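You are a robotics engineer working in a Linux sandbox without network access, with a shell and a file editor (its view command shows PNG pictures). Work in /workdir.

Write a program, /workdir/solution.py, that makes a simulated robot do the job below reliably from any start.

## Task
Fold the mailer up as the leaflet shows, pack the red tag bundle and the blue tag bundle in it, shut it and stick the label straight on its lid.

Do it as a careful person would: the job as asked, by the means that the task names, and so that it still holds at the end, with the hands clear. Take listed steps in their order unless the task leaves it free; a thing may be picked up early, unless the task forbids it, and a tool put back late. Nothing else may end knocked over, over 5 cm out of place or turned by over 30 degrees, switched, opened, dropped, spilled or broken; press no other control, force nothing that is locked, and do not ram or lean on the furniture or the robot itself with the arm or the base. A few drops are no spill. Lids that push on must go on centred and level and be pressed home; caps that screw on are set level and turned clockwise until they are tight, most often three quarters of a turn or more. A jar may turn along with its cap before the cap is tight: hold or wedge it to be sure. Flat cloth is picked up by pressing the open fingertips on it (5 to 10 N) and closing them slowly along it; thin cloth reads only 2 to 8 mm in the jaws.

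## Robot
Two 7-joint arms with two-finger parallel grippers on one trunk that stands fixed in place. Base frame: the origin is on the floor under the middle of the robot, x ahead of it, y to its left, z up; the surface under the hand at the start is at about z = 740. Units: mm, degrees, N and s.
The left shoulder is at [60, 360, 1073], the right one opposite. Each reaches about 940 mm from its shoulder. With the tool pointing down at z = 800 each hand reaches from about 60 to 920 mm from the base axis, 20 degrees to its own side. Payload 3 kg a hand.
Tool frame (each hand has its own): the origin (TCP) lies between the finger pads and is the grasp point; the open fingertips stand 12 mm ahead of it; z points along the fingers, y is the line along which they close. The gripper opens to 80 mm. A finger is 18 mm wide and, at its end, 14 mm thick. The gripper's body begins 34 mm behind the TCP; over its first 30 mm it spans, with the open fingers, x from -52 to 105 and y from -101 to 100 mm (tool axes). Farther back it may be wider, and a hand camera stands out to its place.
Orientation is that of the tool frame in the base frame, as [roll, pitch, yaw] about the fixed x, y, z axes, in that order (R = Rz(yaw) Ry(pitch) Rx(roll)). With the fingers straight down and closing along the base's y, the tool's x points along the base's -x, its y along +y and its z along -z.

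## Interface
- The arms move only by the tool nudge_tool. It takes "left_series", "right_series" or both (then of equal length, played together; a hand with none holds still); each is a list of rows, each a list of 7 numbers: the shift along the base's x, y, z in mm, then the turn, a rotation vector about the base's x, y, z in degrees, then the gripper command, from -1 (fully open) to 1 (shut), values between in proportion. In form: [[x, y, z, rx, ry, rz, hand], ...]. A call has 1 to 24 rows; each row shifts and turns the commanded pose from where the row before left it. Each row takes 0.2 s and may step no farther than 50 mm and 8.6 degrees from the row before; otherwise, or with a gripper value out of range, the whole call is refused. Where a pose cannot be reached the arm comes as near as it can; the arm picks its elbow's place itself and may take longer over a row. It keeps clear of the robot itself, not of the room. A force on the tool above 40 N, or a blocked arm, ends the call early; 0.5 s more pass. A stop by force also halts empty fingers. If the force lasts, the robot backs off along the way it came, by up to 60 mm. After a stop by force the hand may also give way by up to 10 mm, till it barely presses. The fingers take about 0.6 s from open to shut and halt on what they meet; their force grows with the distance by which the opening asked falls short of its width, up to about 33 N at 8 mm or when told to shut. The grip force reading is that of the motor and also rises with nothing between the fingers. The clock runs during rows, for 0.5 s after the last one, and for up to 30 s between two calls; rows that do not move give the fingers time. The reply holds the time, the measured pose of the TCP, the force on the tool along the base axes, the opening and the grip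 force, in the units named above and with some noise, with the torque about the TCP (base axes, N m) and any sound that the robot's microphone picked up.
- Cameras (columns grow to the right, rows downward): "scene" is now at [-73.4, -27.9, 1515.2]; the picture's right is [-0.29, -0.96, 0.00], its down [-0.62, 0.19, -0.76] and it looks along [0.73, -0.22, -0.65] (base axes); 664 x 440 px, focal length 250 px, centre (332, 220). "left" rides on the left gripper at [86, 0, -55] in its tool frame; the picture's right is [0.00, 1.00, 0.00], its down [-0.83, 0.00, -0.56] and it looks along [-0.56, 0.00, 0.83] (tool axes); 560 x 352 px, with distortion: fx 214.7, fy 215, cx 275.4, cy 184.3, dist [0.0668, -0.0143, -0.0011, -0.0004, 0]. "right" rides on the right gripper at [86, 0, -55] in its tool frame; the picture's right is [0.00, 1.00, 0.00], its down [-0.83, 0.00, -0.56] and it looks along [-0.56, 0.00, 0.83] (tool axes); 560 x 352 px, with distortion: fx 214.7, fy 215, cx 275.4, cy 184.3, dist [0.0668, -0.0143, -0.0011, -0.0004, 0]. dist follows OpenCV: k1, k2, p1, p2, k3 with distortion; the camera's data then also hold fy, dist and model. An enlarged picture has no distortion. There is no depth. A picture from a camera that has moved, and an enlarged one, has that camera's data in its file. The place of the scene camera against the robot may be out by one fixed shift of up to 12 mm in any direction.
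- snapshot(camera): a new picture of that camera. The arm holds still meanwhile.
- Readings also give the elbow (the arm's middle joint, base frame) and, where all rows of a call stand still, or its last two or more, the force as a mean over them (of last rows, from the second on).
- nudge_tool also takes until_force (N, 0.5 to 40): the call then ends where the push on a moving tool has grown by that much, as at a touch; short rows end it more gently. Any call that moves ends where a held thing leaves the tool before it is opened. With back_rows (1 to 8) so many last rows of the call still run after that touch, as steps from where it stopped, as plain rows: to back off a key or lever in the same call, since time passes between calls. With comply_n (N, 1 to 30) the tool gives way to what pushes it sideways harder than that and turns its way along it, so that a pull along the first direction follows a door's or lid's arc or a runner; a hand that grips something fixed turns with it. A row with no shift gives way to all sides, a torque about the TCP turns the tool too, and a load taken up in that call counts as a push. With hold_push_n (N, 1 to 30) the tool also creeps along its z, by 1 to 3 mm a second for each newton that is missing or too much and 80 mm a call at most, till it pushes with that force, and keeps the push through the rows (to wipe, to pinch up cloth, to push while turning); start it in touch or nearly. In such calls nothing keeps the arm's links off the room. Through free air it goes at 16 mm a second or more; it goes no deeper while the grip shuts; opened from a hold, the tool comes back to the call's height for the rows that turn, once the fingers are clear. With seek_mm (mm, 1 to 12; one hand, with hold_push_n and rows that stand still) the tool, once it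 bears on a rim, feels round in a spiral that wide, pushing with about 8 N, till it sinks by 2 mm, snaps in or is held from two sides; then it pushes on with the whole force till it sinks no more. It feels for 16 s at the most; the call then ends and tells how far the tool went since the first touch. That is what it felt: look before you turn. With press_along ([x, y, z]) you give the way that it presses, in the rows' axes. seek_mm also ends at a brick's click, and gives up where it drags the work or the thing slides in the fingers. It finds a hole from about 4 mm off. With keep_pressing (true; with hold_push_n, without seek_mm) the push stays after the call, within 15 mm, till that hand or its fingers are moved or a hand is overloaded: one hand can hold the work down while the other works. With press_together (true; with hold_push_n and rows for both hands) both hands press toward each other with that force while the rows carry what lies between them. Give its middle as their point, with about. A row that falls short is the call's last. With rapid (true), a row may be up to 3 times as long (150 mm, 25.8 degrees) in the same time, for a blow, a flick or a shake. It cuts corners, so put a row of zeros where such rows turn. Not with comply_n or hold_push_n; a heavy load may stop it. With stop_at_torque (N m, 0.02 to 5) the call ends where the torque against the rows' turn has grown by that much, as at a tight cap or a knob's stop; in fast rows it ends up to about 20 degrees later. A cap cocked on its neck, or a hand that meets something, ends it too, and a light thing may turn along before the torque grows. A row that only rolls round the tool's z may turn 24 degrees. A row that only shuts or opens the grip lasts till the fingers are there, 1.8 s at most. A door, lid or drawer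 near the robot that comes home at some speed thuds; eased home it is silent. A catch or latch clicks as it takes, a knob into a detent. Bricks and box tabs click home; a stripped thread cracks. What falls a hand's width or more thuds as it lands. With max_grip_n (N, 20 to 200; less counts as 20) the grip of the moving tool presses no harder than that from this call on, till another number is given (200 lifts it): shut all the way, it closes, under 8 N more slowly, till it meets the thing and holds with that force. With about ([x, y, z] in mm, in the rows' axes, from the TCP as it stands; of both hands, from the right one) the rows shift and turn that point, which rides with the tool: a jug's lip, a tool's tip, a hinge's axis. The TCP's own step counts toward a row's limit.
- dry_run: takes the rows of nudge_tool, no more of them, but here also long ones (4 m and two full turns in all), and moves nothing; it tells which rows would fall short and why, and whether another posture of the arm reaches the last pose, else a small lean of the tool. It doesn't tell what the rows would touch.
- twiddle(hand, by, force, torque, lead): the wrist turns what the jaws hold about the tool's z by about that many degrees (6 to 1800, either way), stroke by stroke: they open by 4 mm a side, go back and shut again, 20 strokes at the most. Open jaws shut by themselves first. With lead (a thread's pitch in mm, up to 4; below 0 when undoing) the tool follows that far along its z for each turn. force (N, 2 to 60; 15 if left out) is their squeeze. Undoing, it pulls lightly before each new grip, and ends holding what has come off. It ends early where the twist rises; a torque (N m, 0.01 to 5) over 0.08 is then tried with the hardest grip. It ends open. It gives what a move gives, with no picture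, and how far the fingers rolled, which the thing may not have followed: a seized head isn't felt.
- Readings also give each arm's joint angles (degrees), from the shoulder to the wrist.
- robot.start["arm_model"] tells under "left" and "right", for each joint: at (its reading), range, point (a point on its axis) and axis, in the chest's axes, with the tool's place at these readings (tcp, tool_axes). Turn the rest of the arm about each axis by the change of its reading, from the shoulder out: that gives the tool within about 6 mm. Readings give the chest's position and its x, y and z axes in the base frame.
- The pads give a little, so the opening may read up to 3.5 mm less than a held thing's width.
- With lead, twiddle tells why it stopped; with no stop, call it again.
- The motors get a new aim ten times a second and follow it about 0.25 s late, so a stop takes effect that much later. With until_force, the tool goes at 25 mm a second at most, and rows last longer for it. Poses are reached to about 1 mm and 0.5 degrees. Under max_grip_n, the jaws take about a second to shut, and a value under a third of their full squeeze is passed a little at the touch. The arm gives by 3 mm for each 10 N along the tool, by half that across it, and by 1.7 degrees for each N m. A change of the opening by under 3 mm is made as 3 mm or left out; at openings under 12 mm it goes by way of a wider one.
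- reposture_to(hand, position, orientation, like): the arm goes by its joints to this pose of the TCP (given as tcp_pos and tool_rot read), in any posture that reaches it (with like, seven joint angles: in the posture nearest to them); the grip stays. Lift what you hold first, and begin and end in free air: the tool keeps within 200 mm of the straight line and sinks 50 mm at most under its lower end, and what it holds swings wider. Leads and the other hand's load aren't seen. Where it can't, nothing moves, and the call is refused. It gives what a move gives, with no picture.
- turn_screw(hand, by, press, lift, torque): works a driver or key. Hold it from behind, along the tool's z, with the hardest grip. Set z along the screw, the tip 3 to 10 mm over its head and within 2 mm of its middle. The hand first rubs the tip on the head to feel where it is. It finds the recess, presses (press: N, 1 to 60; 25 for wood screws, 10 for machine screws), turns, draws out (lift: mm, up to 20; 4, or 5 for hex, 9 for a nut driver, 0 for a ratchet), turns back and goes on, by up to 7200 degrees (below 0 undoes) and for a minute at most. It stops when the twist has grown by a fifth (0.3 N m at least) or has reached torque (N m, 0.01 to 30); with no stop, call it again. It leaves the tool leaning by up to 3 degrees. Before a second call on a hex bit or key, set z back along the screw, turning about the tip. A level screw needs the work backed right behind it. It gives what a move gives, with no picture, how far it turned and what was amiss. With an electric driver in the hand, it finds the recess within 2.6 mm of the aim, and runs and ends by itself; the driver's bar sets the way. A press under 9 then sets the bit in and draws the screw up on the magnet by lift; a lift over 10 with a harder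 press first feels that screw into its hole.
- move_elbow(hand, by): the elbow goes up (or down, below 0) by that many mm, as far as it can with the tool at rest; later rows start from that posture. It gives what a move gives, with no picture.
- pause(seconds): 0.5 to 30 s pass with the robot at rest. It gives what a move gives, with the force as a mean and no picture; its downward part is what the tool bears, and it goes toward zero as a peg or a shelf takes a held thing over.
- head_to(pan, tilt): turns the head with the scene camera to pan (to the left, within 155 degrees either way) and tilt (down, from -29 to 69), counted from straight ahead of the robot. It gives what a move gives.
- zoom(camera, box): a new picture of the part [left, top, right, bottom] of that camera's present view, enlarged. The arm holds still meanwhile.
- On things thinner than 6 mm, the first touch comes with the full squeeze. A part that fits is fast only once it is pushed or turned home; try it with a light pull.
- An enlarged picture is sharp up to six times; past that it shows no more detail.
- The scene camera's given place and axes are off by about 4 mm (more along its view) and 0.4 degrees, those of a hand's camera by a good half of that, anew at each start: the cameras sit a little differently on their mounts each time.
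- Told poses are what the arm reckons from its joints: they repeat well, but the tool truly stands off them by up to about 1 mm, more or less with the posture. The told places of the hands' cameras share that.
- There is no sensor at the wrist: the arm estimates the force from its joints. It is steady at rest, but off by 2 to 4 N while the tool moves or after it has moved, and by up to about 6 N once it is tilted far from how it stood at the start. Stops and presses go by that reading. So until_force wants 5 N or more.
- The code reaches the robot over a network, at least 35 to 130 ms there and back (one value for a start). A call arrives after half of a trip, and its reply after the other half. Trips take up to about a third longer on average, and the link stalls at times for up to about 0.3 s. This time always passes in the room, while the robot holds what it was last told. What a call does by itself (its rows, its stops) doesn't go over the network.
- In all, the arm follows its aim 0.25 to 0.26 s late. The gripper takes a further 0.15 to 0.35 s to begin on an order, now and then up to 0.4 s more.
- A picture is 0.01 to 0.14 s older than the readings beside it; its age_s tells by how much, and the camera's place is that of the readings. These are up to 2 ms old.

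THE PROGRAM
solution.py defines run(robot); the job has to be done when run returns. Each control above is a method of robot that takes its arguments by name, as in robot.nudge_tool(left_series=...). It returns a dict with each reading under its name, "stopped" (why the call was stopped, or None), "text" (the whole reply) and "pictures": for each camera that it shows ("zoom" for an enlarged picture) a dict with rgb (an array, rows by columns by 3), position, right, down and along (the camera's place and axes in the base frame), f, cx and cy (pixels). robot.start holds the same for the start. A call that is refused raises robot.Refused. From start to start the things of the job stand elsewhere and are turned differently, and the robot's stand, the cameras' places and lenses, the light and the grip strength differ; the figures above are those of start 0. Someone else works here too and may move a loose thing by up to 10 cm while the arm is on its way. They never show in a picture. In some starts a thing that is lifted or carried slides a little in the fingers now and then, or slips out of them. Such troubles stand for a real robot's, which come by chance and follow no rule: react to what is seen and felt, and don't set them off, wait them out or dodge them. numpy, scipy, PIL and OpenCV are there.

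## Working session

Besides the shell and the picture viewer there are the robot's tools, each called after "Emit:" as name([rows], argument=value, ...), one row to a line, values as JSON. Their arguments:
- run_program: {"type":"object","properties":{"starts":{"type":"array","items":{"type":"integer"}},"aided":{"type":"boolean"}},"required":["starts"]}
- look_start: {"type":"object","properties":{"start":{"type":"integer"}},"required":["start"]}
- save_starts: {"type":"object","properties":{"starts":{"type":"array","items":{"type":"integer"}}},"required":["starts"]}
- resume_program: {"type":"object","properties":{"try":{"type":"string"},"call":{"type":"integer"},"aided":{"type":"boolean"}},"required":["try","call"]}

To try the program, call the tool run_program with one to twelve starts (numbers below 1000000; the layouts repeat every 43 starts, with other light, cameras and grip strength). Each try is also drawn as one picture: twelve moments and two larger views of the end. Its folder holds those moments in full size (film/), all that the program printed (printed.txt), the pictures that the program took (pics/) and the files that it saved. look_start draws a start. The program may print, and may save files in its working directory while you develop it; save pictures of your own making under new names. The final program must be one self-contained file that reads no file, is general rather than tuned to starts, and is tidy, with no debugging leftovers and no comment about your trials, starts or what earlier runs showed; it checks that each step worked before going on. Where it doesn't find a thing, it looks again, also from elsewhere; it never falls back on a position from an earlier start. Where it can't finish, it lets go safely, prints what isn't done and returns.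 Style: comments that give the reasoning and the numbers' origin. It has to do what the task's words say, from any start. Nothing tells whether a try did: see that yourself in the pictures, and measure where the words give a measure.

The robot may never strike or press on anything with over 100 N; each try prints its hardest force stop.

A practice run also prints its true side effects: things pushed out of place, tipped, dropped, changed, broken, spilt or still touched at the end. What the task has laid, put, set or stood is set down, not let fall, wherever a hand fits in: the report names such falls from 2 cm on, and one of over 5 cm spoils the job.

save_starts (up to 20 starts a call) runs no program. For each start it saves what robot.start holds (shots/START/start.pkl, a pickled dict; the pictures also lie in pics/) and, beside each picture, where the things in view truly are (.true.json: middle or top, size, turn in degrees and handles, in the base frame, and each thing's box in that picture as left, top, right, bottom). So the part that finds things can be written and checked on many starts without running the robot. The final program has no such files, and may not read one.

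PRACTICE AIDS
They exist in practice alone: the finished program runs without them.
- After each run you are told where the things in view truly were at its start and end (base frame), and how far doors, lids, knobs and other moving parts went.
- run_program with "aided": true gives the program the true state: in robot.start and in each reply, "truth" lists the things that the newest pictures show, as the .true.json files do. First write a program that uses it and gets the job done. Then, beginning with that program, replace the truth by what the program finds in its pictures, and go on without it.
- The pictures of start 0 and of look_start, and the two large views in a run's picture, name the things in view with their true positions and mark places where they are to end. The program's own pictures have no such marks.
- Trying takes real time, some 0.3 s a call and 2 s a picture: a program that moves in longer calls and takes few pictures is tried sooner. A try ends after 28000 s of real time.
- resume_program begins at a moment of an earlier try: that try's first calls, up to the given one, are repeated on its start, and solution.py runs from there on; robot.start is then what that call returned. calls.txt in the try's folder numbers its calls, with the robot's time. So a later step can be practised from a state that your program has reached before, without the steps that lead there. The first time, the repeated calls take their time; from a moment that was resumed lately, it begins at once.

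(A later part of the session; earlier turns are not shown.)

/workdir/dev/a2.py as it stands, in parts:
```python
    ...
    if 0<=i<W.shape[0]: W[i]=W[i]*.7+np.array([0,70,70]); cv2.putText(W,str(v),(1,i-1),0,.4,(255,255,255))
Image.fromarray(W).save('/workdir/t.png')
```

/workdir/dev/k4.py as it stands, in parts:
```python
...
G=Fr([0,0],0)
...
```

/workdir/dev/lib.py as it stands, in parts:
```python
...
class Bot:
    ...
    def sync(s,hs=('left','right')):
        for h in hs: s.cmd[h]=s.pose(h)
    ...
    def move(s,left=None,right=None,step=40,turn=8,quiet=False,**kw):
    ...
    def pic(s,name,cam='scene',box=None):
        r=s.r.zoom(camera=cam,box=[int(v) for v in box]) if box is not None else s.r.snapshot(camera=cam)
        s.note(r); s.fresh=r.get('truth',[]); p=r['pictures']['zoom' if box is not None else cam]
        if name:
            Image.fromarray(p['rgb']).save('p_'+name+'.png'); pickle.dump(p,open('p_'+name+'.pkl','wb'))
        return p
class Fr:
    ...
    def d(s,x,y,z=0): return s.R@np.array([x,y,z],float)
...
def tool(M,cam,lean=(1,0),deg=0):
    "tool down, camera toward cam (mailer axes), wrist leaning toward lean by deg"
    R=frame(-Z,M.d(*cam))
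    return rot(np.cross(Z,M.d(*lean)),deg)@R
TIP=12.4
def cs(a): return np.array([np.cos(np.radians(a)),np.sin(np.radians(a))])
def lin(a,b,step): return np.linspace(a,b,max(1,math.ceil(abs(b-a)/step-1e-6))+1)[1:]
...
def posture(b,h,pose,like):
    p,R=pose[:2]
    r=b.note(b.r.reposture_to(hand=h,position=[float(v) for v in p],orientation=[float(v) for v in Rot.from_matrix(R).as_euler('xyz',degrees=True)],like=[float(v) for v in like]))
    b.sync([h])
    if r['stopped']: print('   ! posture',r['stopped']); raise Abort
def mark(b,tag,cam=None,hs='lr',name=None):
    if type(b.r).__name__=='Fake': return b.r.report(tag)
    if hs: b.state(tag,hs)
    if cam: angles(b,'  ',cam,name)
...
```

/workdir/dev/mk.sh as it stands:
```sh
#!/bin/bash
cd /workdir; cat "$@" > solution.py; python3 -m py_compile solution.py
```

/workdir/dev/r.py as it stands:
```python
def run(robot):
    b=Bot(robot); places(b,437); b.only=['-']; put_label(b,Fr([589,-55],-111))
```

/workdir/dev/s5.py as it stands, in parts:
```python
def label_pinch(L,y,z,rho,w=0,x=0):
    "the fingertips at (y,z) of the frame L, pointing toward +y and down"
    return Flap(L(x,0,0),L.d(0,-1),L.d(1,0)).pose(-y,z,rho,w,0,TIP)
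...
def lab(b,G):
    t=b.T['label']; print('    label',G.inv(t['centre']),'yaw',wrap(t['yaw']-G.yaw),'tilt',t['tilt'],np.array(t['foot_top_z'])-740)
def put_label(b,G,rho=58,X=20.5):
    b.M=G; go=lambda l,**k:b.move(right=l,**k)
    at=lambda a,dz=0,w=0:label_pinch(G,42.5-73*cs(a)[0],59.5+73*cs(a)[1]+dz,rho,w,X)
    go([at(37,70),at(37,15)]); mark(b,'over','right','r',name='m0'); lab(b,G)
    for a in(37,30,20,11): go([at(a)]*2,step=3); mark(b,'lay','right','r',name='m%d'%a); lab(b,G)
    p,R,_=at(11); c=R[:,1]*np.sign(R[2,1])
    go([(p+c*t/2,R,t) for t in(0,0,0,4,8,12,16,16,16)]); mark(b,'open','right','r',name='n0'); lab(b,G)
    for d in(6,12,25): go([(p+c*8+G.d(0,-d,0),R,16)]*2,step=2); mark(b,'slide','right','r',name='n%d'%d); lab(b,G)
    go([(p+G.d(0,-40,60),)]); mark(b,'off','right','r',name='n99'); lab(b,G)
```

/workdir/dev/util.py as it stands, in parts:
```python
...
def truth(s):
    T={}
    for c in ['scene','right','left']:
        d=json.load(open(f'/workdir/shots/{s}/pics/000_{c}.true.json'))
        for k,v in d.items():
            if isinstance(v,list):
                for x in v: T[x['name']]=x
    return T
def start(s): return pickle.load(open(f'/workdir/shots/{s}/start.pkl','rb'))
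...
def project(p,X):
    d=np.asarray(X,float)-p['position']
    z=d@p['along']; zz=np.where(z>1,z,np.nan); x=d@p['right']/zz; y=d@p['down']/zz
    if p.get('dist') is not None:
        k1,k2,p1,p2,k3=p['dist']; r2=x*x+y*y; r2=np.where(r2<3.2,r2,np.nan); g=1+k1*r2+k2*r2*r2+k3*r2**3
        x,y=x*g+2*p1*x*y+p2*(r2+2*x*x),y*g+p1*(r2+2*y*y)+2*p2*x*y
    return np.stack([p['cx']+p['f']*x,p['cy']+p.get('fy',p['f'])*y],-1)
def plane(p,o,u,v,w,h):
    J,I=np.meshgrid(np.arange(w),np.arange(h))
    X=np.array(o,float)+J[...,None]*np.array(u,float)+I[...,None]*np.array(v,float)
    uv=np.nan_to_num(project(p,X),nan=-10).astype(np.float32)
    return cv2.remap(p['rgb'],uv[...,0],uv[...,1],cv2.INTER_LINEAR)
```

Emit:
resume_program(try="087_start9", call=329, aided=true)

```text
start 9: the program ran to its end; ended at 571 s after 20 calls; force stops 0; side effects: none; picture: runs/088_start9/film.png
truly, at the start (base frame, mm): mailer middle [561.0, -145.0, 741.0], turned -88.0 degrees; red tag bundle middle [630.0, 182.0, 748.0], turned -117.0 degrees; mailer inside top [565.0, -145.0, 743.0], turned -88.0 degrees; blue tag bundle middle [755.0, 134.0, 748.0], turned -159.0 degrees; label middle [728.0, -439.0, 815.0], turned -119.0 degrees; mailer right back ear middle [646.0, -251.0, 741.0], turned to 0.0 degrees (shut 90.0, open 0.0); mailer right wall top middle [566.0, -294.0, 741.0], turned to 0.0 degrees (shut 90.0, open 0.0); mailer right inner wall middle [567.0, -326.0, 741.0], turned to 0.0 degrees (shut 90.0, open 0.0); mailer right outer wall middle [565.0, -262.0, 741.0], turned to -0.0 degrees (shut 90.0, open 0.0); mailer right lid wing middle [728.0, -238.0, 741.0], turned to 0.0 degrees (shut 90.0, open 0.0); mailer right front ear middle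 [483.0, -257.0, 741.0], turned to -0.0 degrees (shut 90.0, open 0.0); mailer back wall middle [644.0, -143.0, 741.0], turned to -0.0 degrees (shut 90.0, open 0.0); label feeder middle [764.0, -458.0, 777.0], turned -119.0 degrees; mailer lid middle [724.0, -140.0, 741.0], turned to -0.0 degrees (shut 90.0, open 0.0); mailer left inner wall middle [555.0, 35.0, 741.0], turned to 0.0 degrees (shut 90.0, open 0.0); mailer front wall middle [479.0, -148.0, 741.0], turned to 0.0 degrees (shut 90.0, open 0.0)
truly, at the end (base frame, mm): label middle [514.0, -47.0, 798.0], turned -134.0 degrees; mailer lid middle [529.0, -34.0, 796.0], turned to 91.4 degrees (shut 90.0, open 0.0); mailer right wall top middle [469.0, -95.0, 799.0], turned to 87.1 degrees (shut 90.0, open 0.0); mailer right lid wing middle [475.0, -89.0, 775.0], turned to 90.7 degrees (shut 90.0, open 0.0); mailer tuck flap middle [491.0, 2.0, 769.0], turned to 88.1 degrees (shut 90.0, open 0.0); mailer front wall middle [489.0, 4.0, 770.0], turned to 89.4 degrees (shut 90.0, open 0.0); mailer right inner wall middle [471.0, -92.0, 771.0], turned to 92.2 degrees (shut 90.0, open 0.0); mailer back wall middle [566.0, -71.0, 770.0], turned to 90.9 degrees (shut 90.0, open 0.0); mailer right outer wall middle [466.0, -97.0, 770.0], turned to 89.5 degrees (shut 90.0, open 0.0); mailer left wall top middle [588.0, 27.0, 799.0], turned to 87.9 degrees (shut 90.0, open 0.0); mailer left lid wing middle [583.0, 21.0, 776.0], turned to 88.9 degrees (shut 90.0, open 0.0); mailer left inner wall middle [585.0, 24.0, 771.0], turned to 91.4 degrees (shut 90.0, open 0.0); mailer left outer wall middle [590.0, 30.0, 770.0], turned to 89.5 degrees (shut 90.0, open 0.0); stripper plate middle [640.0, 475.0, 756.0], turned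 0.0 degrees; head plate middle [640.0, 397.0, 758.0], turned 0.0 degrees; plate rest middle [640.0, 436.0, 746.0], turned -90.0 degrees
truly, parts that move: mailer right back ear turns from 90 (shut) to 0 (open) degrees: 0 at the start, 0 to 0 on the way, 0 at the end; mailer right wall top turns from 90 (shut) to 0 (open) degrees: 0 at the start, 0 to 87.1 on the way, 87.1 at the end; mailer right inner wall turns from 90 (shut) to 0 (open) degrees: 0 at the start, 0 to 92.2 on the way, 92.2 at the end; mailer right outer wall turns from 90 (shut) to 0 (open) degrees: -0 at the start, -0 to 89.5 on the way, 89.5 at the end; mailer right lid wing turns from 90 (shut) to 0 (open) degrees: 0 at the start, 0 to 90.7 on the way, 90.7 at the end; mailer right front ear turns from 90 (shut) to 0 (open) degrees: -0 at the start, -0 to 89.5 on the way, 89.5 at the end; mailer back wall turns from 90 (shut) to 0 (open) degrees: -0 at the start, -0 to 91 on the way, 90.9 at the end; mailer lid turns from 90 (shut) to 0 (open) degrees: -0 at the start, -0 to 91.5 on the way, 91.4 at the end
over r 19.8,-27.1,124.9 e-0.7,-0.8,-0.1 F-0.9,1.0,-0.4 w0.2 g39
    @589,-55,741 y-111 t0
    label [19.2  8.5 99. ] yaw 0.0 tilt 37 [ 74. 124.]
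lay r 20.4,-26.8,110.2 e-0.1,-0.4,0.2 F1.0,1.0,-1.4 w0.2 g40
    @589,-55,741 y-111 t0
    label [19.2  8.5 84. ] yaw 0.0 tilt 37 [ 60. 109.]
lay r 20.7,-31.0,102.5 e0.2,0.3,-0.1 F0.2,-0.2,-0.8 w0.2 g40
    @589,-55,741 y-111 t0
    label [20.   6.6 81. ] yaw 0.0 tilt 29 [ 60. 102.]
lay r 20.1,-36.4,91.4 e-0.4,0.2,0.4 F-0.1,-1.2,-0.8 w0.2 g40
    @589,-55,741 y-111 t0
    label [19.2  3.1 75. ] yaw 0.0 tilt 20 [60. 90.]
lay r 19.7,-40.0,80.0 e-0.8,-0.3,-0.0 F-0.1,-1.7,-1.5 w0.2 g40
    @589,-55,741 y-111 t0
    label [19.   0.8 69. ] yaw 0.0 tilt 6 [59. 79.]
open r 20.4,-35.5,86.8 e-0.1,-0.0,0.0 F0.6,0.6,-2.0 w16.4 g0
    @589,-55,741 y-111 t0
    label [19.9  1.2 69. ] yaw 0.0 tilt 6 [60. 79.]
slide r 20.1,-41.5,86.5 e-0.4,-0.0,-0.3 F-0.5,0.7,-2.0 w16.4 g0
    @585,-54,741 y-112 t0
    label [19.8 -4.2 69. ] yaw -2.0 tilt 14 [60. 79.]
slide r 20.9,-47.7,86.3 e0.4,-0.3,-0.5 F-0.0,0.1,-3.2 w16.4 g0
    @579,-54,741 y-113 t0
    label [22.  -9.8 69. ] yaw -3.0 tilt 16 [60. 79.]
slide r 20.7,-60.8,86.4 e0.2,-0.4,-0.4 F-0.5,0.0,-3.4 w16.4 g0
    @568,-52,741 y-117 t0
    label [ 23.8 -23.   69. ] yaw -6.0 tilt 15 [60. 78.]
off r 20.6,-79.9,139.7 e0.1,-0.2,-0.3 F-0.5,-0.5,-2.3 w16.4 g0
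    []
    label [ 19.4 -72.9  58. ] yaw -23.0 tilt 2 [56. 60.]
```

```bash
cd /workdir; python3 - <<'E'
s=open('dev/s5.py').read()
s=s[:s.index('def put_label')]
s+='''def put_label(b,G,rho=58,X=20.5):
    b.M=G; go=lambda l,**k:b.move(right=l,**k); hold=lambda l,**k:b.move(left=l,**k)
    def press(x,z,w=46,lean=35):
        R=tool(G,(-1,0),(-1,0),lean); return G(x,0,z)-R[:,2]*TIP+R[:,0]*-9*(lean>0),R,w
    at=lambda a,dz=0,w=0:label_pinch(G,42.5-73*cs(a)[0],59.5+73*cs(a)[1]+dz,rho,w,X)
    go([at(37,70),at(37,15)])
    posture(b,'left',press(-70,130),[-5,46,29,105,35,40,-119]); hold([press(-70,68)]*2); b.sync(['left']); hold([press(-70,54)]*2,step=3); mark(b,'hold','right')
    go([at(a) for a in lin(40,11,3)]); mark(b,'lay','right','r'); lab(b,G)
    p,R,_=at(11); c=R[:,1]*np.sign(R[2,1])
    go([(p+c*t/2,R,t) for t in(0,4,8,12,16,16,16)])
    for d in(3,6,9,12,18,30): go([(p+c*8+G.d(0,-d,0),R,16)]*2,step=2); mark(b,'slide','right',name='n%d'%d); lab(b,G)
    go([(p+G.d(0,-40,60),),(p+G.d(150,-40,100),)]); mark(b,'off','right','r',name='n99'); lab(b,G)
    hold([press(-70,72)])
    for x,w in((5,46),(35,46),(35,0),(5,0)):
        hold([press(x,70,w,0)]*3); b.sync(['left']); hold([press(x,56,w,0)]*3,step=3); mark(b,'press',hs='l'); hold([press(x,70,w,0)])
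    hold([press(-60,180,80,0)]); mark(b,'done','left',name='o'); lab(b,G)
'''
open('dev/s5.py','w').write(s)
E
dev/mk.sh dev/lib.py dev/s2.py dev/s5.py dev/r.py
```

```text
(no output)
```

Emit:
resume_program(try="087_start9", call=329, aided=true)

```text
start 9: the program ran to its end; ended at 597 s after 37 calls; force stops 0; side effects: none; picture: runs/089_start9/film.png
truly, at the start (base frame, mm): mailer middle [561.0, -145.0, 741.0], turned -88.0 degrees; red tag bundle middle [630.0, 182.0, 748.0], turned -117.0 degrees; mailer inside top [565.0, -145.0, 743.0], turned -88.0 degrees; blue tag bundle middle [755.0, 134.0, 748.0], turned -159.0 degrees; label middle [728.0, -439.0, 815.0], turned -119.0 degrees; mailer right back ear middle [646.0, -251.0, 741.0], turned to 0.0 degrees (shut 90.0, open 0.0); mailer right wall top middle [566.0, -294.0, 741.0], turned to 0.0 degrees (shut 90.0, open 0.0); mailer right inner wall middle [567.0, -326.0, 741.0], turned to 0.0 degrees (shut 90.0, open 0.0); mailer right outer wall middle [565.0, -262.0, 741.0], turned to -0.0 degrees (shut 90.0, open 0.0); mailer right lid wing middle [728.0, -238.0, 741.0], turned to 0.0 degrees (shut 90.0, open 0.0); mailer right front ear middle [483.0, -257.0, 741.0], turned to -0.0 degrees (shut 90.0, open 0.0); mailer back wall middle [644.0, -143.0, 741.0], turned to -0.0 degrees (shut 90.0, open 0.0); label feeder middle [764.0, -458.0, 777.0], turned -119.0 degrees; mailer lid middle [724.0, -140.0, 741.0], turned to -0.0 degrees (shut 90.0, open 0.0); mailer left inner wall middle [555.0, 35.0, 741.0], turned to 0.0 degrees (shut 90.0, open 0.0); mailer front wall middle [479.0, -148.0, 741.0], turned to 0.0 degrees (shut 90.0, open 0.0)
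truly, at the end (base frame, mm): label middle [581.0, -74.0, 798.0], turned -111.0 degrees; mailer left wall top middle [620.0, 24.0, 799.0], turned to 87.9 degrees (shut 90.0, open 0.0); mailer lid middle [590.0, -56.0, 796.0], turned to 91.5 degrees (shut 90.0, open 0.0); mailer left lid wing middle [618.0, 16.0, 775.0], turned to 88.9 degrees (shut 90.0, open 0.0); mailer left outer wall middle [621.0, 27.0, 770.0], turned to 89.5 degrees (shut 90.0, open 0.0); mailer right wall top middle [558.0, -135.0, 799.0], turned to 87.1 degrees (shut 90.0, open 0.0); mailer tuck flap middle [541.0, -37.0, 769.0], turned to 88.0 degrees (shut 90.0, open 0.0); mailer front wall middle [538.0, -36.0, 770.0], turned to 89.4 degrees (shut 90.0, open 0.0); mailer back wall middle [639.0, -75.0, 770.0], turned to 91.0 degrees (shut 90.0, open 0.0); mailer right outer wall middle [557.0, -138.0, 770.0], turned to 89.5 degrees (shut 90.0, open 0.0); mailer right lid wing middle [562.0, -127.0, 775.0], turned to 90.7 degrees (shut 90.0, open 0.0); mailer right inner wall middle [559.0, -132.0, 771.0], turned to 92.2 degrees (shut 90.0, open 0.0); mailer leaflet middle [973.0, -60.0, 873.0], turned -94.0 degrees; head plate middle [640.0, 397.0, 758.0], turned 0.0 degrees; label feeder middle [764.0, -458.0, 777.0], turned -119.0 degrees
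truly, parts that move: mailer right back ear turns from 90 (shut) to 0 (open) degrees: 0 at the start, 0 to 0 on the way, 0 at the end; mailer right wall top turns from 90 (shut) to 0 (open) degrees: 0 at the start, 0 to 87.1 on the way, 87.1 at the end; mailer right inner wall turns from 90 (shut) to 0 (open) degrees: 0 at the start, 0 to 92.2 on the way, 92.2 at the end; mailer right outer wall turns from 90 (shut) to 0 (open) degrees: -0 at the start, -0 to 89.5 on the way, 89.5 at the end; mailer right lid wing turns from 90 (shut) to 0 (open) degrees: 0 at the start, 0 to 90.7 on the way, 90.7 at the end; mailer right front ear turns from 90 (shut) to 0 (open) degrees: -0 at the start, -0 to 89.5 on the way, 89.5 at the end; mailer back wall turns from 90 (shut) to 0 (open) degrees: -0 at the start, -0 to 91 on the way, 91 at the end; mailer lid turns from 90 (shut) to 0 (open) degrees: -0 at the start, -0 to 91.5 on the way, 91.5 at the end
hold l -69.6,1.4,73.3 e0.1,1.4,4.0 F-1.5,-2.1,9.3 w45.6 g0 | r 21.1,-26.7,125.0 e0.6,-0.4,-0.0 F0.9,0.5,-1.3 w0.2 g40
    @589,-55,741 y-111 t0
lay r 20.6,-40.1,80.5 e0.1,-0.4,0.5 F-0.5,0.5,-1.8 w0.2 g40
    @589,-55,741 y-111 t0
    label [19.9  1.2 69. ] yaw 0.0 tilt 7 [59. 79.]
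slide l -69.5,1.4,73.3 e0.2,1.4,4.0 F-1.7,-1.9,9.3 w45.6 g0 | r 20.6,-38.5,87.2 e0.1,-0.1,0.4 F-0.8,-0.4,-1.5 w16.6 g0
    @589,-55,741 y-112 t0
    label [19.3 -0.1 69. ] yaw -1.0 tilt 14 [59. 79.]
slide l -69.5,1.5,73.3 e0.2,1.5,4.0 F-1.4,-1.8,9.0 w45.6 g0 | r 20.7,-41.4,87.3 e0.2,0.0,0.5 F0.7,0.6,-2.0 w16.6 g0
    @589,-55,741 y-112 t0
    label [19.7 -1.  68. ] yaw -1.0 tilt 13 [59. 77.]
slide l -69.5,1.5,73.3 e0.2,1.5,4.0 F-1.6,-1.9,9.1 w45.6 g0 | r 20.7,-44.2,87.5 e0.2,0.2,0.7 F-0.4,-0.4,-2.0 w16.6 g0
    @589,-55,741 y-112 t0
    label [19.7 -1.  68. ] yaw -1.0 tilt 12 [59. 76.]
slide l -69.5,1.5,73.3 e0.2,1.5,4.0 F-1.7,-1.7,9.1 w45.6 g0 | r 20.9,-47.1,87.2 e0.4,0.3,0.4 F-0.7,-0.3,-2.7 w16.6 g0
    @589,-55,741 y-112 t0
    label [19.7 -1.  67. ] yaw -1.0 tilt 11 [59. 74.]
slide l -69.5,1.5,73.3 e0.2,1.5,4.0 F-1.6,-1.8,9.2 w45.6 g0 | r 21.3,-53.8,87.2 e0.8,-0.4,0.4 F-0.5,1.6,-3.3 w16.6 g0
    @589,-55,741 y-112 t0
    label [20. -2. 58.] yaw -1.0 tilt 3 [56. 60.]
slide l -69.5,1.5,73.3 e0.3,1.5,4.0 F-1.6,-1.8,9.0 w45.6 g0 | r 21.1,-66.2,87.6 e0.6,-0.8,0.8 F0.8,-0.3,-2.3 w16.6 g0
    @589,-55,741 y-112 t0
    label [20. -2. 58.] yaw -1.0 tilt 3 [56. 60.]
off r 171.1,-80.1,180.1 e0.6,-0.4,0.1 F-2.6,-0.4,-2.8 w16.6 g0
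    []
    label [20. -2. 58.] yaw -1.0 tilt 3 [56. 60.]
press l 5.1,-0.1,71.2 e0.1,-0.1,2.8 F0.1,-2.2,6.3 w45.5 g0
press l 35.4,0.7,71.5 e0.4,0.7,3.1 F-0.4,-0.3,5.4 w45.7 g0
press l 35.2,-0.1,70.8 e0.2,-0.1,2.4 F0.0,-0.6,4.2 w0.0 g28
press l 4.5,-0.1,70.6 e-0.5,-0.1,2.2 F-1.9,-0.7,3.1 w0.0 g29
done l -60.8,-1.4,192.8 e-0.8,-1.4,0.4 F1.0,1.7,0.4 w79.6 g0 | r 170.7,-79.7,179.9 e0.2,-0.0,-0.1 F0.0,-0.9,-2.1 w16.6 g0
    []
    label [20.6 -0.7 58. ] yaw 0.0 tilt 2 [56. 60.]
```

```bash
cd /workdir; for r in runs/0{56,62,77,80,84,89}*; do echo $r $(stat -c %y $r/solution.py $r/film.png | cut -c12-19) $(wc -l < $r/calls.txt); done; nproc; free -g | head -2; cat dev/util.py dev/lay.py dev/kin.py; ls shots/9 shots/9/pics; cat shots/9/pics/000_scene.json; ls runs | head -8
```

```text
runs/056_start9 15:30:17 00:00:00 23
runs/062_start9 15:56:35 00:00:00 73
runs/077_start9 17:33:19 00:00:00 146
runs/080_start9 17:53:30 00:00:00 265
runs/084_start9 18:10:30 00:00:00 310
runs/089_start9 18:21:52 00:00:00 366
2
               total        used        free      shared  buff/cache   available
Mem:               3           0           3           0           0           3
import json,pickle,numpy as np,cv2
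from PIL import Image
def truth(s):
    T={}
    for c in ['scene','right','left']:
        d=json.load(open(f'/workdir/shots/{s}/pics/000_{c}.true.json'))
        for k,v in d.items():
            if isinstance(v,list):
                for x in v: T[x['name']]=x
    return T
def start(s): return pickle.load(open(f'/workdir/shots/{s}/start.pkl','rb'))
def loadpic(path):
    d=json.load(open(path.replace('.png','.json')))
    for k in('position','right','down','along','dist'):
        if k in d: d[k]=np.array(d[k],float)
    d['rgb']=np.array(Image.open(path).convert('RGB')); return d
def project(p,X):
    d=np.asarray(X,float)-p['position']
    z=d@p['along']; zz=np.where(z>1,z,np.nan); x=d@p['right']/zz; y=d@p['down']/zz
    if p.get('dist') is not None:
        k1,k2,p1,p2,k3=p['dist']; r2=x*x+y*y; r2=np.where(r2<3.2,r2,np.nan); g=1+k1*r2+k2*r2*r2+k3*r2**3
        x,y=x*g+2*p1*x*y+p2*(r2+2*x*x),y*g+p1*(r2+2*y*y)+2*p2*x*y
    return np.stack([p['cx']+p['f']*x,p['cy']+p.get('fy',p['f'])*y],-1)
def plane(p,o,u,v,w,h):
    J,I=np.meshgrid(np.arange(w),np.arange(h))
    X=np.array(o,float)+J[...,None]*np.array(u,float)+I[...,None]*np.array(v,float)
    uv=np.nan_to_num(project(p,X),nan=-10).astype(np.float32)
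    return cv2.remap(p['rgb'],uv[...,0],uv[...,1],cv2.INTER_LINEAR)
import sys; sys.path.insert(0,'/workdir/dev')
from util import *
for s in range(43):
    T=truth(s); m=T.get('mailer'); 
    hp=[v for k,v in T.items() if 'head plate' in k]
    f=lambda n:('%d,%d,%d'%(*T[n]['centre'][:2],T[n]['yaw'])) if n in T else '-'
    print(s,'M',f('mailer'),'r',f('red tag bundle'),'b',f('blue tag bundle'),'F',f('label feeder'),'P',hp and '%d,%d'%tuple(hp[0]['centre'][:2]))
class Arm:
    def __init__(s,m):
        s.at=np.array(m['at']); s.lim=np.array(m['range']); s.pt=np.array(m['point'])+[0,0,1073]; s.ax=np.array(m['axis']); s.ax/=np.linalg.norm(s.ax,axis=1)[:,None]
        s.tcp=np.array(m['tcp'])+[0,0,1073]; s.R0=np.array(m['tool_axes']).T
    def fk(s,q):
        R=np.eye(3); t=np.zeros(3); P=[]; A=[]
        for p,a,d in zip(s.pt,s.ax,np.radians(q-s.at)):
            P.append(R@p+t); A.append(R@a)
            K=np.array([[0,-a[2],a[1]],[a[2],0,-a[0]],[-a[1],a[0],0]]); Q=np.eye(3)+np.sin(d)*K+(1-np.cos(d))*K@K
            t=t+R@(p-Q@p); R=R@Q
        return R@s.tcp+t,R@s.R0,np.array(P),np.array(A)
    def ik(s,q,p,R,pull=None,n=60):
        q=np.array(q,float)
        for _ in range(n):
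            p0,R0,P,A=s.fk(q); e=np.r_[(p-p0)/300,Rot.from_matrix(R@R0.T).as_rotvec()]
            J=np.vstack([np.cross(A,p0-P).T/300,A.T]); Ji=J.T@np.linalg.inv(J@J.T+1e-4*np.eye(6))
            dq=Ji@e
            if pull is not None: dq+=(np.eye(7)-Ji@J)@np.radians(pull-q)*.3
            dq*=min(1,.2/max(abs(dq).max(),1e-9)); q=np.clip(q+np.degrees(dq),*s.lim.T)
            if abs(dq).max()<2e-4: break
        return q,np.linalg.norm(e)*300
    def follow(s,q,poses,step=30,turn=6):
        p0,R0,_,_=s.fk(q); out=[]
        for p,R,*_ in poses:
            v=Rot.from_matrix(R@R0.T).as_rotvec(); n=max(1,math.ceil(np.linalg.norm(p-p0)/step),math.ceil(np.degrees(np.linalg.norm(v))/turn))
            for k in range(1,n+1): q,e=s.ik(q,p0+(p-p0)*k/n,Rot.from_rotvec(v*k/n).as_matrix()@R0)
            p0,R0=p,R; out.append((q,e))
        return out
shots/9:
pics
start.pkl

shots/9/pics:
000_left.json
000_left.png
000_left.true.json
000_right.json
000_right.png
000_right.true.json
000_scene.json
000_scene.png
000_scene.true.json
{"position": [-75.2, -5.5, 1505.0], "right": [-0.0612, -0.9981, 0.0], "down": [-0.7265, 0.0445, -0.6857], "along": [0.6844, -0.0419, -0.7279], "f": 288.8, "cx": 332.0, "cy": 220.0, "age_s": 0.054}002_start1
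005_start0
006_start0
007_start9
008_start9
009_start9
010_start9
011_start9
```

```bash
cd /workdir; cat > dev/lay2.py <<'E'
import sys; sys.path.insert(0,'/workdir/dev')
from util import *
for s in range(43):
    T=truth(s); f=lambda n:('%d,%d,%d'%(*T[n]['centre'][:2],T[n]['yaw'])) if n in T else '-'
    hp=T.get('head plate') or T.get('plate rest'); p=start(s)['pictures']['scene']
    print(s,'M',f('mailer'),'r',f('red tag bundle'),'b',f('blue tag bundle'),'L',f('label'),'P',hp and '%d,%d'%tuple(hp['centre'][:2]),'Lf',f('mailer leaflet'),'f%d'%p['f'])
E
python3 dev/lay2.py
cat > dev/top.py <<'E'
import sys; sys.path.insert(0,'/workdir/dev')
from util import *
ims=[]
for s in map(int,sys.argv[1].split(',')):
    p=start(s)['pictures']['scene']; im=plane(p,(1100,700,740),(0,-3,0),(-3,0,0),480,290); cv2.putText(im,str(s),(4,16),0,.6,(255,255,0),2); ims.append(im)
Image.fromarray(np.vstack([np.hstack(ims[i:i+3]) for i in range(0,len(ims),3)])).save('/workdir/t.png')
E
python3 dev/top.py 34,5,0,6,42,27,17,13,22,8,39,33
```

```text
0 M 629,4,-129 r 679,325,60 b 569,293,33 L 594,-340,-71 P None Lf - f250
1 M 617,-200,-105 r 562,92,98 b 708,180,-44 L 648,-492,-115 P None Lf - f319
2 M 529,-86,-103 r 472,291,-146 b 621,186,-72 L 677,-467,-72 P 590,447 Lf - f263
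3 M 592,-66,5 r 485,238,-124 b 722,290,-43 L 659,-448,-98 P None Lf - f329
4 M 590,-105,-78 r 648,121,127 b 782,101,-89 L 657,-557,-91 P 690,347 Lf - f297
5 M 506,-82,-97 r 572,227,-21 b 689,254,-158 L 613,-294,-110 P None Lf - f254
6 M 514,-87,114 r 412,217,177 b 592,102,129 L 405,-515,-73 P None Lf - f253
7 M 459,-136,-71 r 502,280,-11 b 687,122,-141 L 555,-459,-71 P None Lf - f318
8 M 511,-70,-59 r 380,292,126 b 573,160,-167 L 498,-342,-102 P None Lf - f289
9 M 561,-145,-88 r 630,182,-117 b 755,134,-159 L 728,-439,-119 P None Lf - f288
10 M 591,-193,-83 r 522,95,-54 b 682,113,-79 L 638,-460,-109 P 640,397 Lf - f300
11 M 531,-202,-71 r 472,177,-171 b 695,124,130 L 686,-556,-75 P 590,347 Lf - f250
12 M 640,-126,-131 r 571,217,125 b 614,116,2 L 730,-439,-91 P None Lf - f343
13 M 601,-265,-90 r 561,92,62 b 674,244,-38 L 753,-452,-121 P 690,347 Lf - f321
14 M 596,-138,43 r 702,124,107 b 470,174,-55 L 474,-522,-96 P None Lf - f296
15 M 495,-106,-112 r 471,216,-68 b 621,164,-43 L 668,-434,-115 P 540,447 Lf - f269
16 M 454,-128,-113 r 639,157,-139 b 460,121,-161 L 579,-456,-55 P 540,397 Lf - f281
17 M 592,-167,-101 r 693,151,84 b 815,-2,145 L 795,-522,-74 P None Lf - f292
18 M 502,-82,-65 r 694,129,-178 b 525,309,-39 L 539,-425,-73 P None Lf - f318
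19 M 513,-108,-99 r 701,250,-53 b 696,105,29 L 675,-418,-94 P None Lf - f263
20 M 573,-86,36 r 493,199,-7 b 580,300,-168 L 637,-421,-64 P 590,447 Lf - f253
21 M 592,-59,-55 r 517,329,54 b 534,224,-152 L 560,-412,-80 P None Lf - f269
22 M 395,-186,-79 r 385,119,-170 b 538,240,-139 L 590,-419,-106 P None Lf - f313
23 M 581,-50,-130 r 550,184,43 b 762,236,78 L 595,-436,-70 P None Lf - f265
24 M 598,-170,21 r 581,275,1 b 615,190,23 L 559,-483,-64 P None Lf - f309
25 M 594,1,-111 r 866,290,-177 b 770,162,-175 L 591,-361,-103 P None Lf - f297
26 M 698,-137,88 r 575,274,-75 b 555,92,-35 L 488,-504,-115 P None Lf - f261
27 M 488,-134,76 r 499,140,61 b 663,161,-44 L 439,-499,-62 P None Lf - f291
28 M 503,-114,-146 r 615,179,125 b 448,304,102 L 506,-463,-108 P None Lf - f289
29 M 576,-16,-60 r 516,302,23 b 661,292,-96 L 725,-357,-51 P 640,447 Lf - f316
30 M 413,-104,-43 r 339,216,-159 b 463,331,-8 L 497,-407,-81 P None Lf 771,5,-91 f323
31 M 608,-138,46 r 538,344,-116 b 716,241,-28 L 608,-415,-101 P None Lf - f248
32 M 653,-91,39 r 558,207,-74 b 763,221,-38 L 772,-404,-94 P 640,397 Lf - f259
33 M 642,30,157 r 541,202,-155 b 670,255,73 L 650,-345,-120 P 590,497 Lf - f291
34 M 488,-69,-65 r 451,339,71 b 739,232,16 L 650,-268,-83 P 540,497 Lf - f331
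35 M 684,-133,6 r 765,275,85 b 541,167,-75 L 618,-477,-61 P None Lf - f301
36 M 616,-176,-109 r 648,236,-16 b 697,64,-164 L 563,-539,-69 P 640,397 Lf - f283
37 M 568,-24,-107 r 760,146,-170 b 622,377,-140 L 598,-354,-58 P None Lf - f248
38 M 437,-99,-55 r 378,174,42 b 551,240,172 L 624,-447,-115 P None Lf - f258
39 M 521,-156,-102 r 504,138,-29 b 681,197,-118 L 515,-558,-86 P 540,347 Lf - f336
40 M 467,-119,-80 r 501,184,-70 b 618,142,135 L 606,-386,-109 P None Lf - f329
41 M 588,-147,139 r 427,151,-23 b 625,184,-13 L 595,-363,-110 P None Lf - f314
42 M 466,-177,-30 r 552,198,-15 b 406,190,-63 L 420,-399,-106 P None Lf - f272
```

View /workdir/t.png

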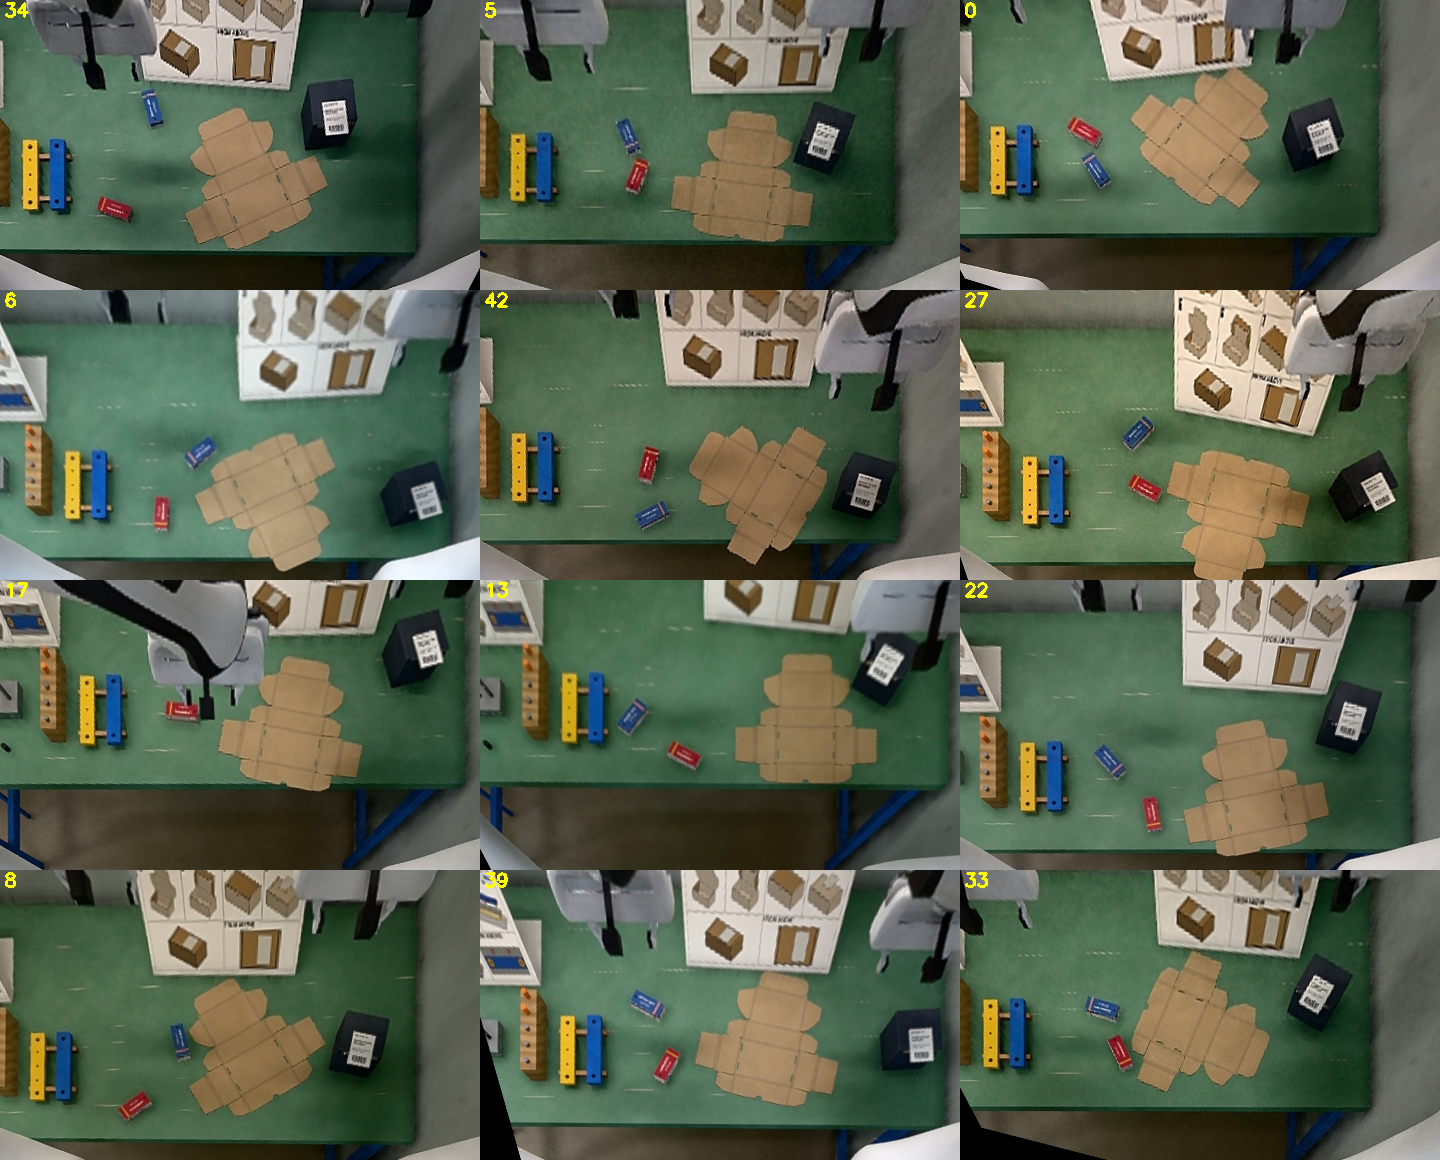

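```bash
cd /workdir; cat > dev/v1.py <<'E'
import sys; sys.path.insert(0,'/workdir/dev')
from util import *
np.set_printoptions(precision=2,suppress=True,linewidth=170)
rows={}
def patch(p,c,yaw,hx,hy,z):
    a=np.radians(yaw); g=np.array([(x,y) for x in np.linspace(-hx,hx,9) for y in np.linspace(-hy,hy,7)])
    P=np.c_[c[0]+g[:,0]*np.cos(a)-g[:,1]*np.sin(a),c[1]+g[:,0]*np.sin(a)+g[:,1]*np.cos(a),np.full(len(g),z)]
    uv=project(p,P); h,w=p['rgb'].shape[:2]
    if not np.all((uv[:,0]>0)&(uv[:,0]<w-1)&(uv[:,1]>0)&(uv[:,1]<h-1)): return None
    return np.median(p['rgb'][uv[:,1].round().astype(int),uv[:,0].round().astype(int)],0)
for s in range(43):
    T=truth(s)
    for c in('scene','left','right'):
        p=start(s)['pictures'][c]; m=T['mailer']
        for n,v in(('card',patch(p,m['centre'],m['yaw'],70,45,742)),('table',patch(p,[620,200],0,120,100,740)),
                 ('red',patch(p,T['red tag bundle']['centre'],T['red tag bundle']['yaw'],35,12,757)),('blue',patch(p,T['blue tag bundle']['centre'],T['blue tag bundle']['yaw'],35,12,757)),
                 ('label',patch(p,T['label']['centre'],T['label']['yaw'],28,40,815)),('floor',patch(p,[200,0],0,30,60,740))):
            if v is not None: rows.setdefault((n,c=='scene'),[]).append([np.log((v[0]+6)/(v[1]+6)),np.log((v[2]+6)/(v[1]+6)),v.max()])
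for k in sorted(rows):
    r=np.array(rows[k]); print(k,len(r),'a',np.percentile(r[:,0],[0,10,50,90,100]),'b',np.percentile(r[:,1],[0,10,50,90,100]),'v',np.percentile(r[:,2],[0,10,50,100]))
print(truth(30)['mailer leaflet'],truth(30)['red tag bundle'],truth(2)['head plate'],truth(2).get('plate rest'))
print({k:v for k,v in start(9)['pictures']['left'].items() if k!='rgb'})
ims=[start(s)['pictures'][c]['rgb'] for s,c in((3,'right'),(12,'left'),(21,'right'),(25,'left'),(30,'right'),(37,'left'))]
Image.fromarray(np.vstack([np.hstack(ims[:3]),np.hstack(ims[3:])])).save('t.png')
E
python3 dev/v1.py
```

```text
('blue', False) 52 a [-0.78 -0.57 -0.43 -0.26 -0.13] b [0.22 0.34 0.44 0.5  0.56] v [ 81.   98.3 128.5 167. ]
('blue', True) 43 a [-0.62 -0.5  -0.33 -0.12 -0.02] b [0.04 0.33 0.42 0.49 0.56] v [ 83.   89.2 114.  148. ]
('card', False) 48 a [0.12 0.15 0.2  0.24 0.3 ] b [-0.41 -0.39 -0.34 -0.28 -0.23] v [128. 138. 161. 228.]
('card', True) 43 a [0.13 0.15 0.2  0.25 0.26] b [-0.46 -0.41 -0.33 -0.28 -0.25] v [132.  140.2 161.  193. ]
('floor', True) 42 a [-0.4   0.06  0.15  0.22  0.24] b [-1.02 -0.82 -0.56 -0.36 -0.26] v [ 29.   39.2  46.  100. ]
('label', False) 38 a [-0.11 -0.03  0.02  0.06  0.09] b [-0.08 -0.07 -0.04  0.    0.05] v [ 16.  134.6 185.  243. ]
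('label', True) 43 a [-0.05 -0.02  0.02  0.06  0.07] b [-0.08 -0.07 -0.03  0.01  0.19] v [ 17.  119.4 166.  224. ]
('red', False) 35 a [0.8  1.   1.22 1.38 1.52] b [-0.08 -0.01  0.11  0.23  0.32] v [114.  128.2 155.  213. ]
('red', True) 43 a [0.01 0.67 1.06 1.43 1.68] b [-0.32 -0.14  0.02  0.22  0.32] v [106.  118.2 139.  181. ]
('table', False) 34 a [-0.39 -0.34 -0.29 -0.2  -0.15] b [-0.35 -0.3  -0.24 -0.19 -0.15] v [ 97.  104.6 125.  173. ]
('table', True) 43 a [-0.41 -0.38 -0.29 -0.22 -0.08] b [-0.39 -0.33 -0.25 -0.19 -0.16] v [ 85.  99. 116. 148.]
{'name': 'mailer leaflet', 'centre': [771.0, 5.0, 873.0], 'size': [420.0, 193.0, 265.0], 'yaw': -91.0, 'tilt': 0, 'foot_top_z': [740.0, 1005.0], 'box': [-30, 133, 258, 375]} {'name': 'red tag bundle', 'centre': [339.0, 216.0, 748.0], 'size': [92.0, 39.0, 17.0], 'yaw': -159.0, 'tilt': 0, 'foot_top_z': [740.0, 757.0]} {'name': 'head plate', 'centre': [590.0, 447.0, 758.0], 'size': [194.0, 40.0, 12.0], 'yaw': 0.0, 'tilt': 0, 'foot_top_z': [752.0, 764.0], 'box': [398, 20, 496, 167]} None
{'position': array([ 516.3,  104.1, 1117.3]), 'right': array([-0.,  1.,  0.]), 'down': array([0.83, 0.  , 0.56]), 'along': array([ 0.56,  0.  , -0.83]), 'f': 214.7, 'cx': 275.4, 'cy': 184.3, 'fy': 215.0, 'dist': array([ 0.07, -0.01, -0.  , -0.  ,  0.  ]), 'model': 'radial', 'age_s': 0.019}
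```

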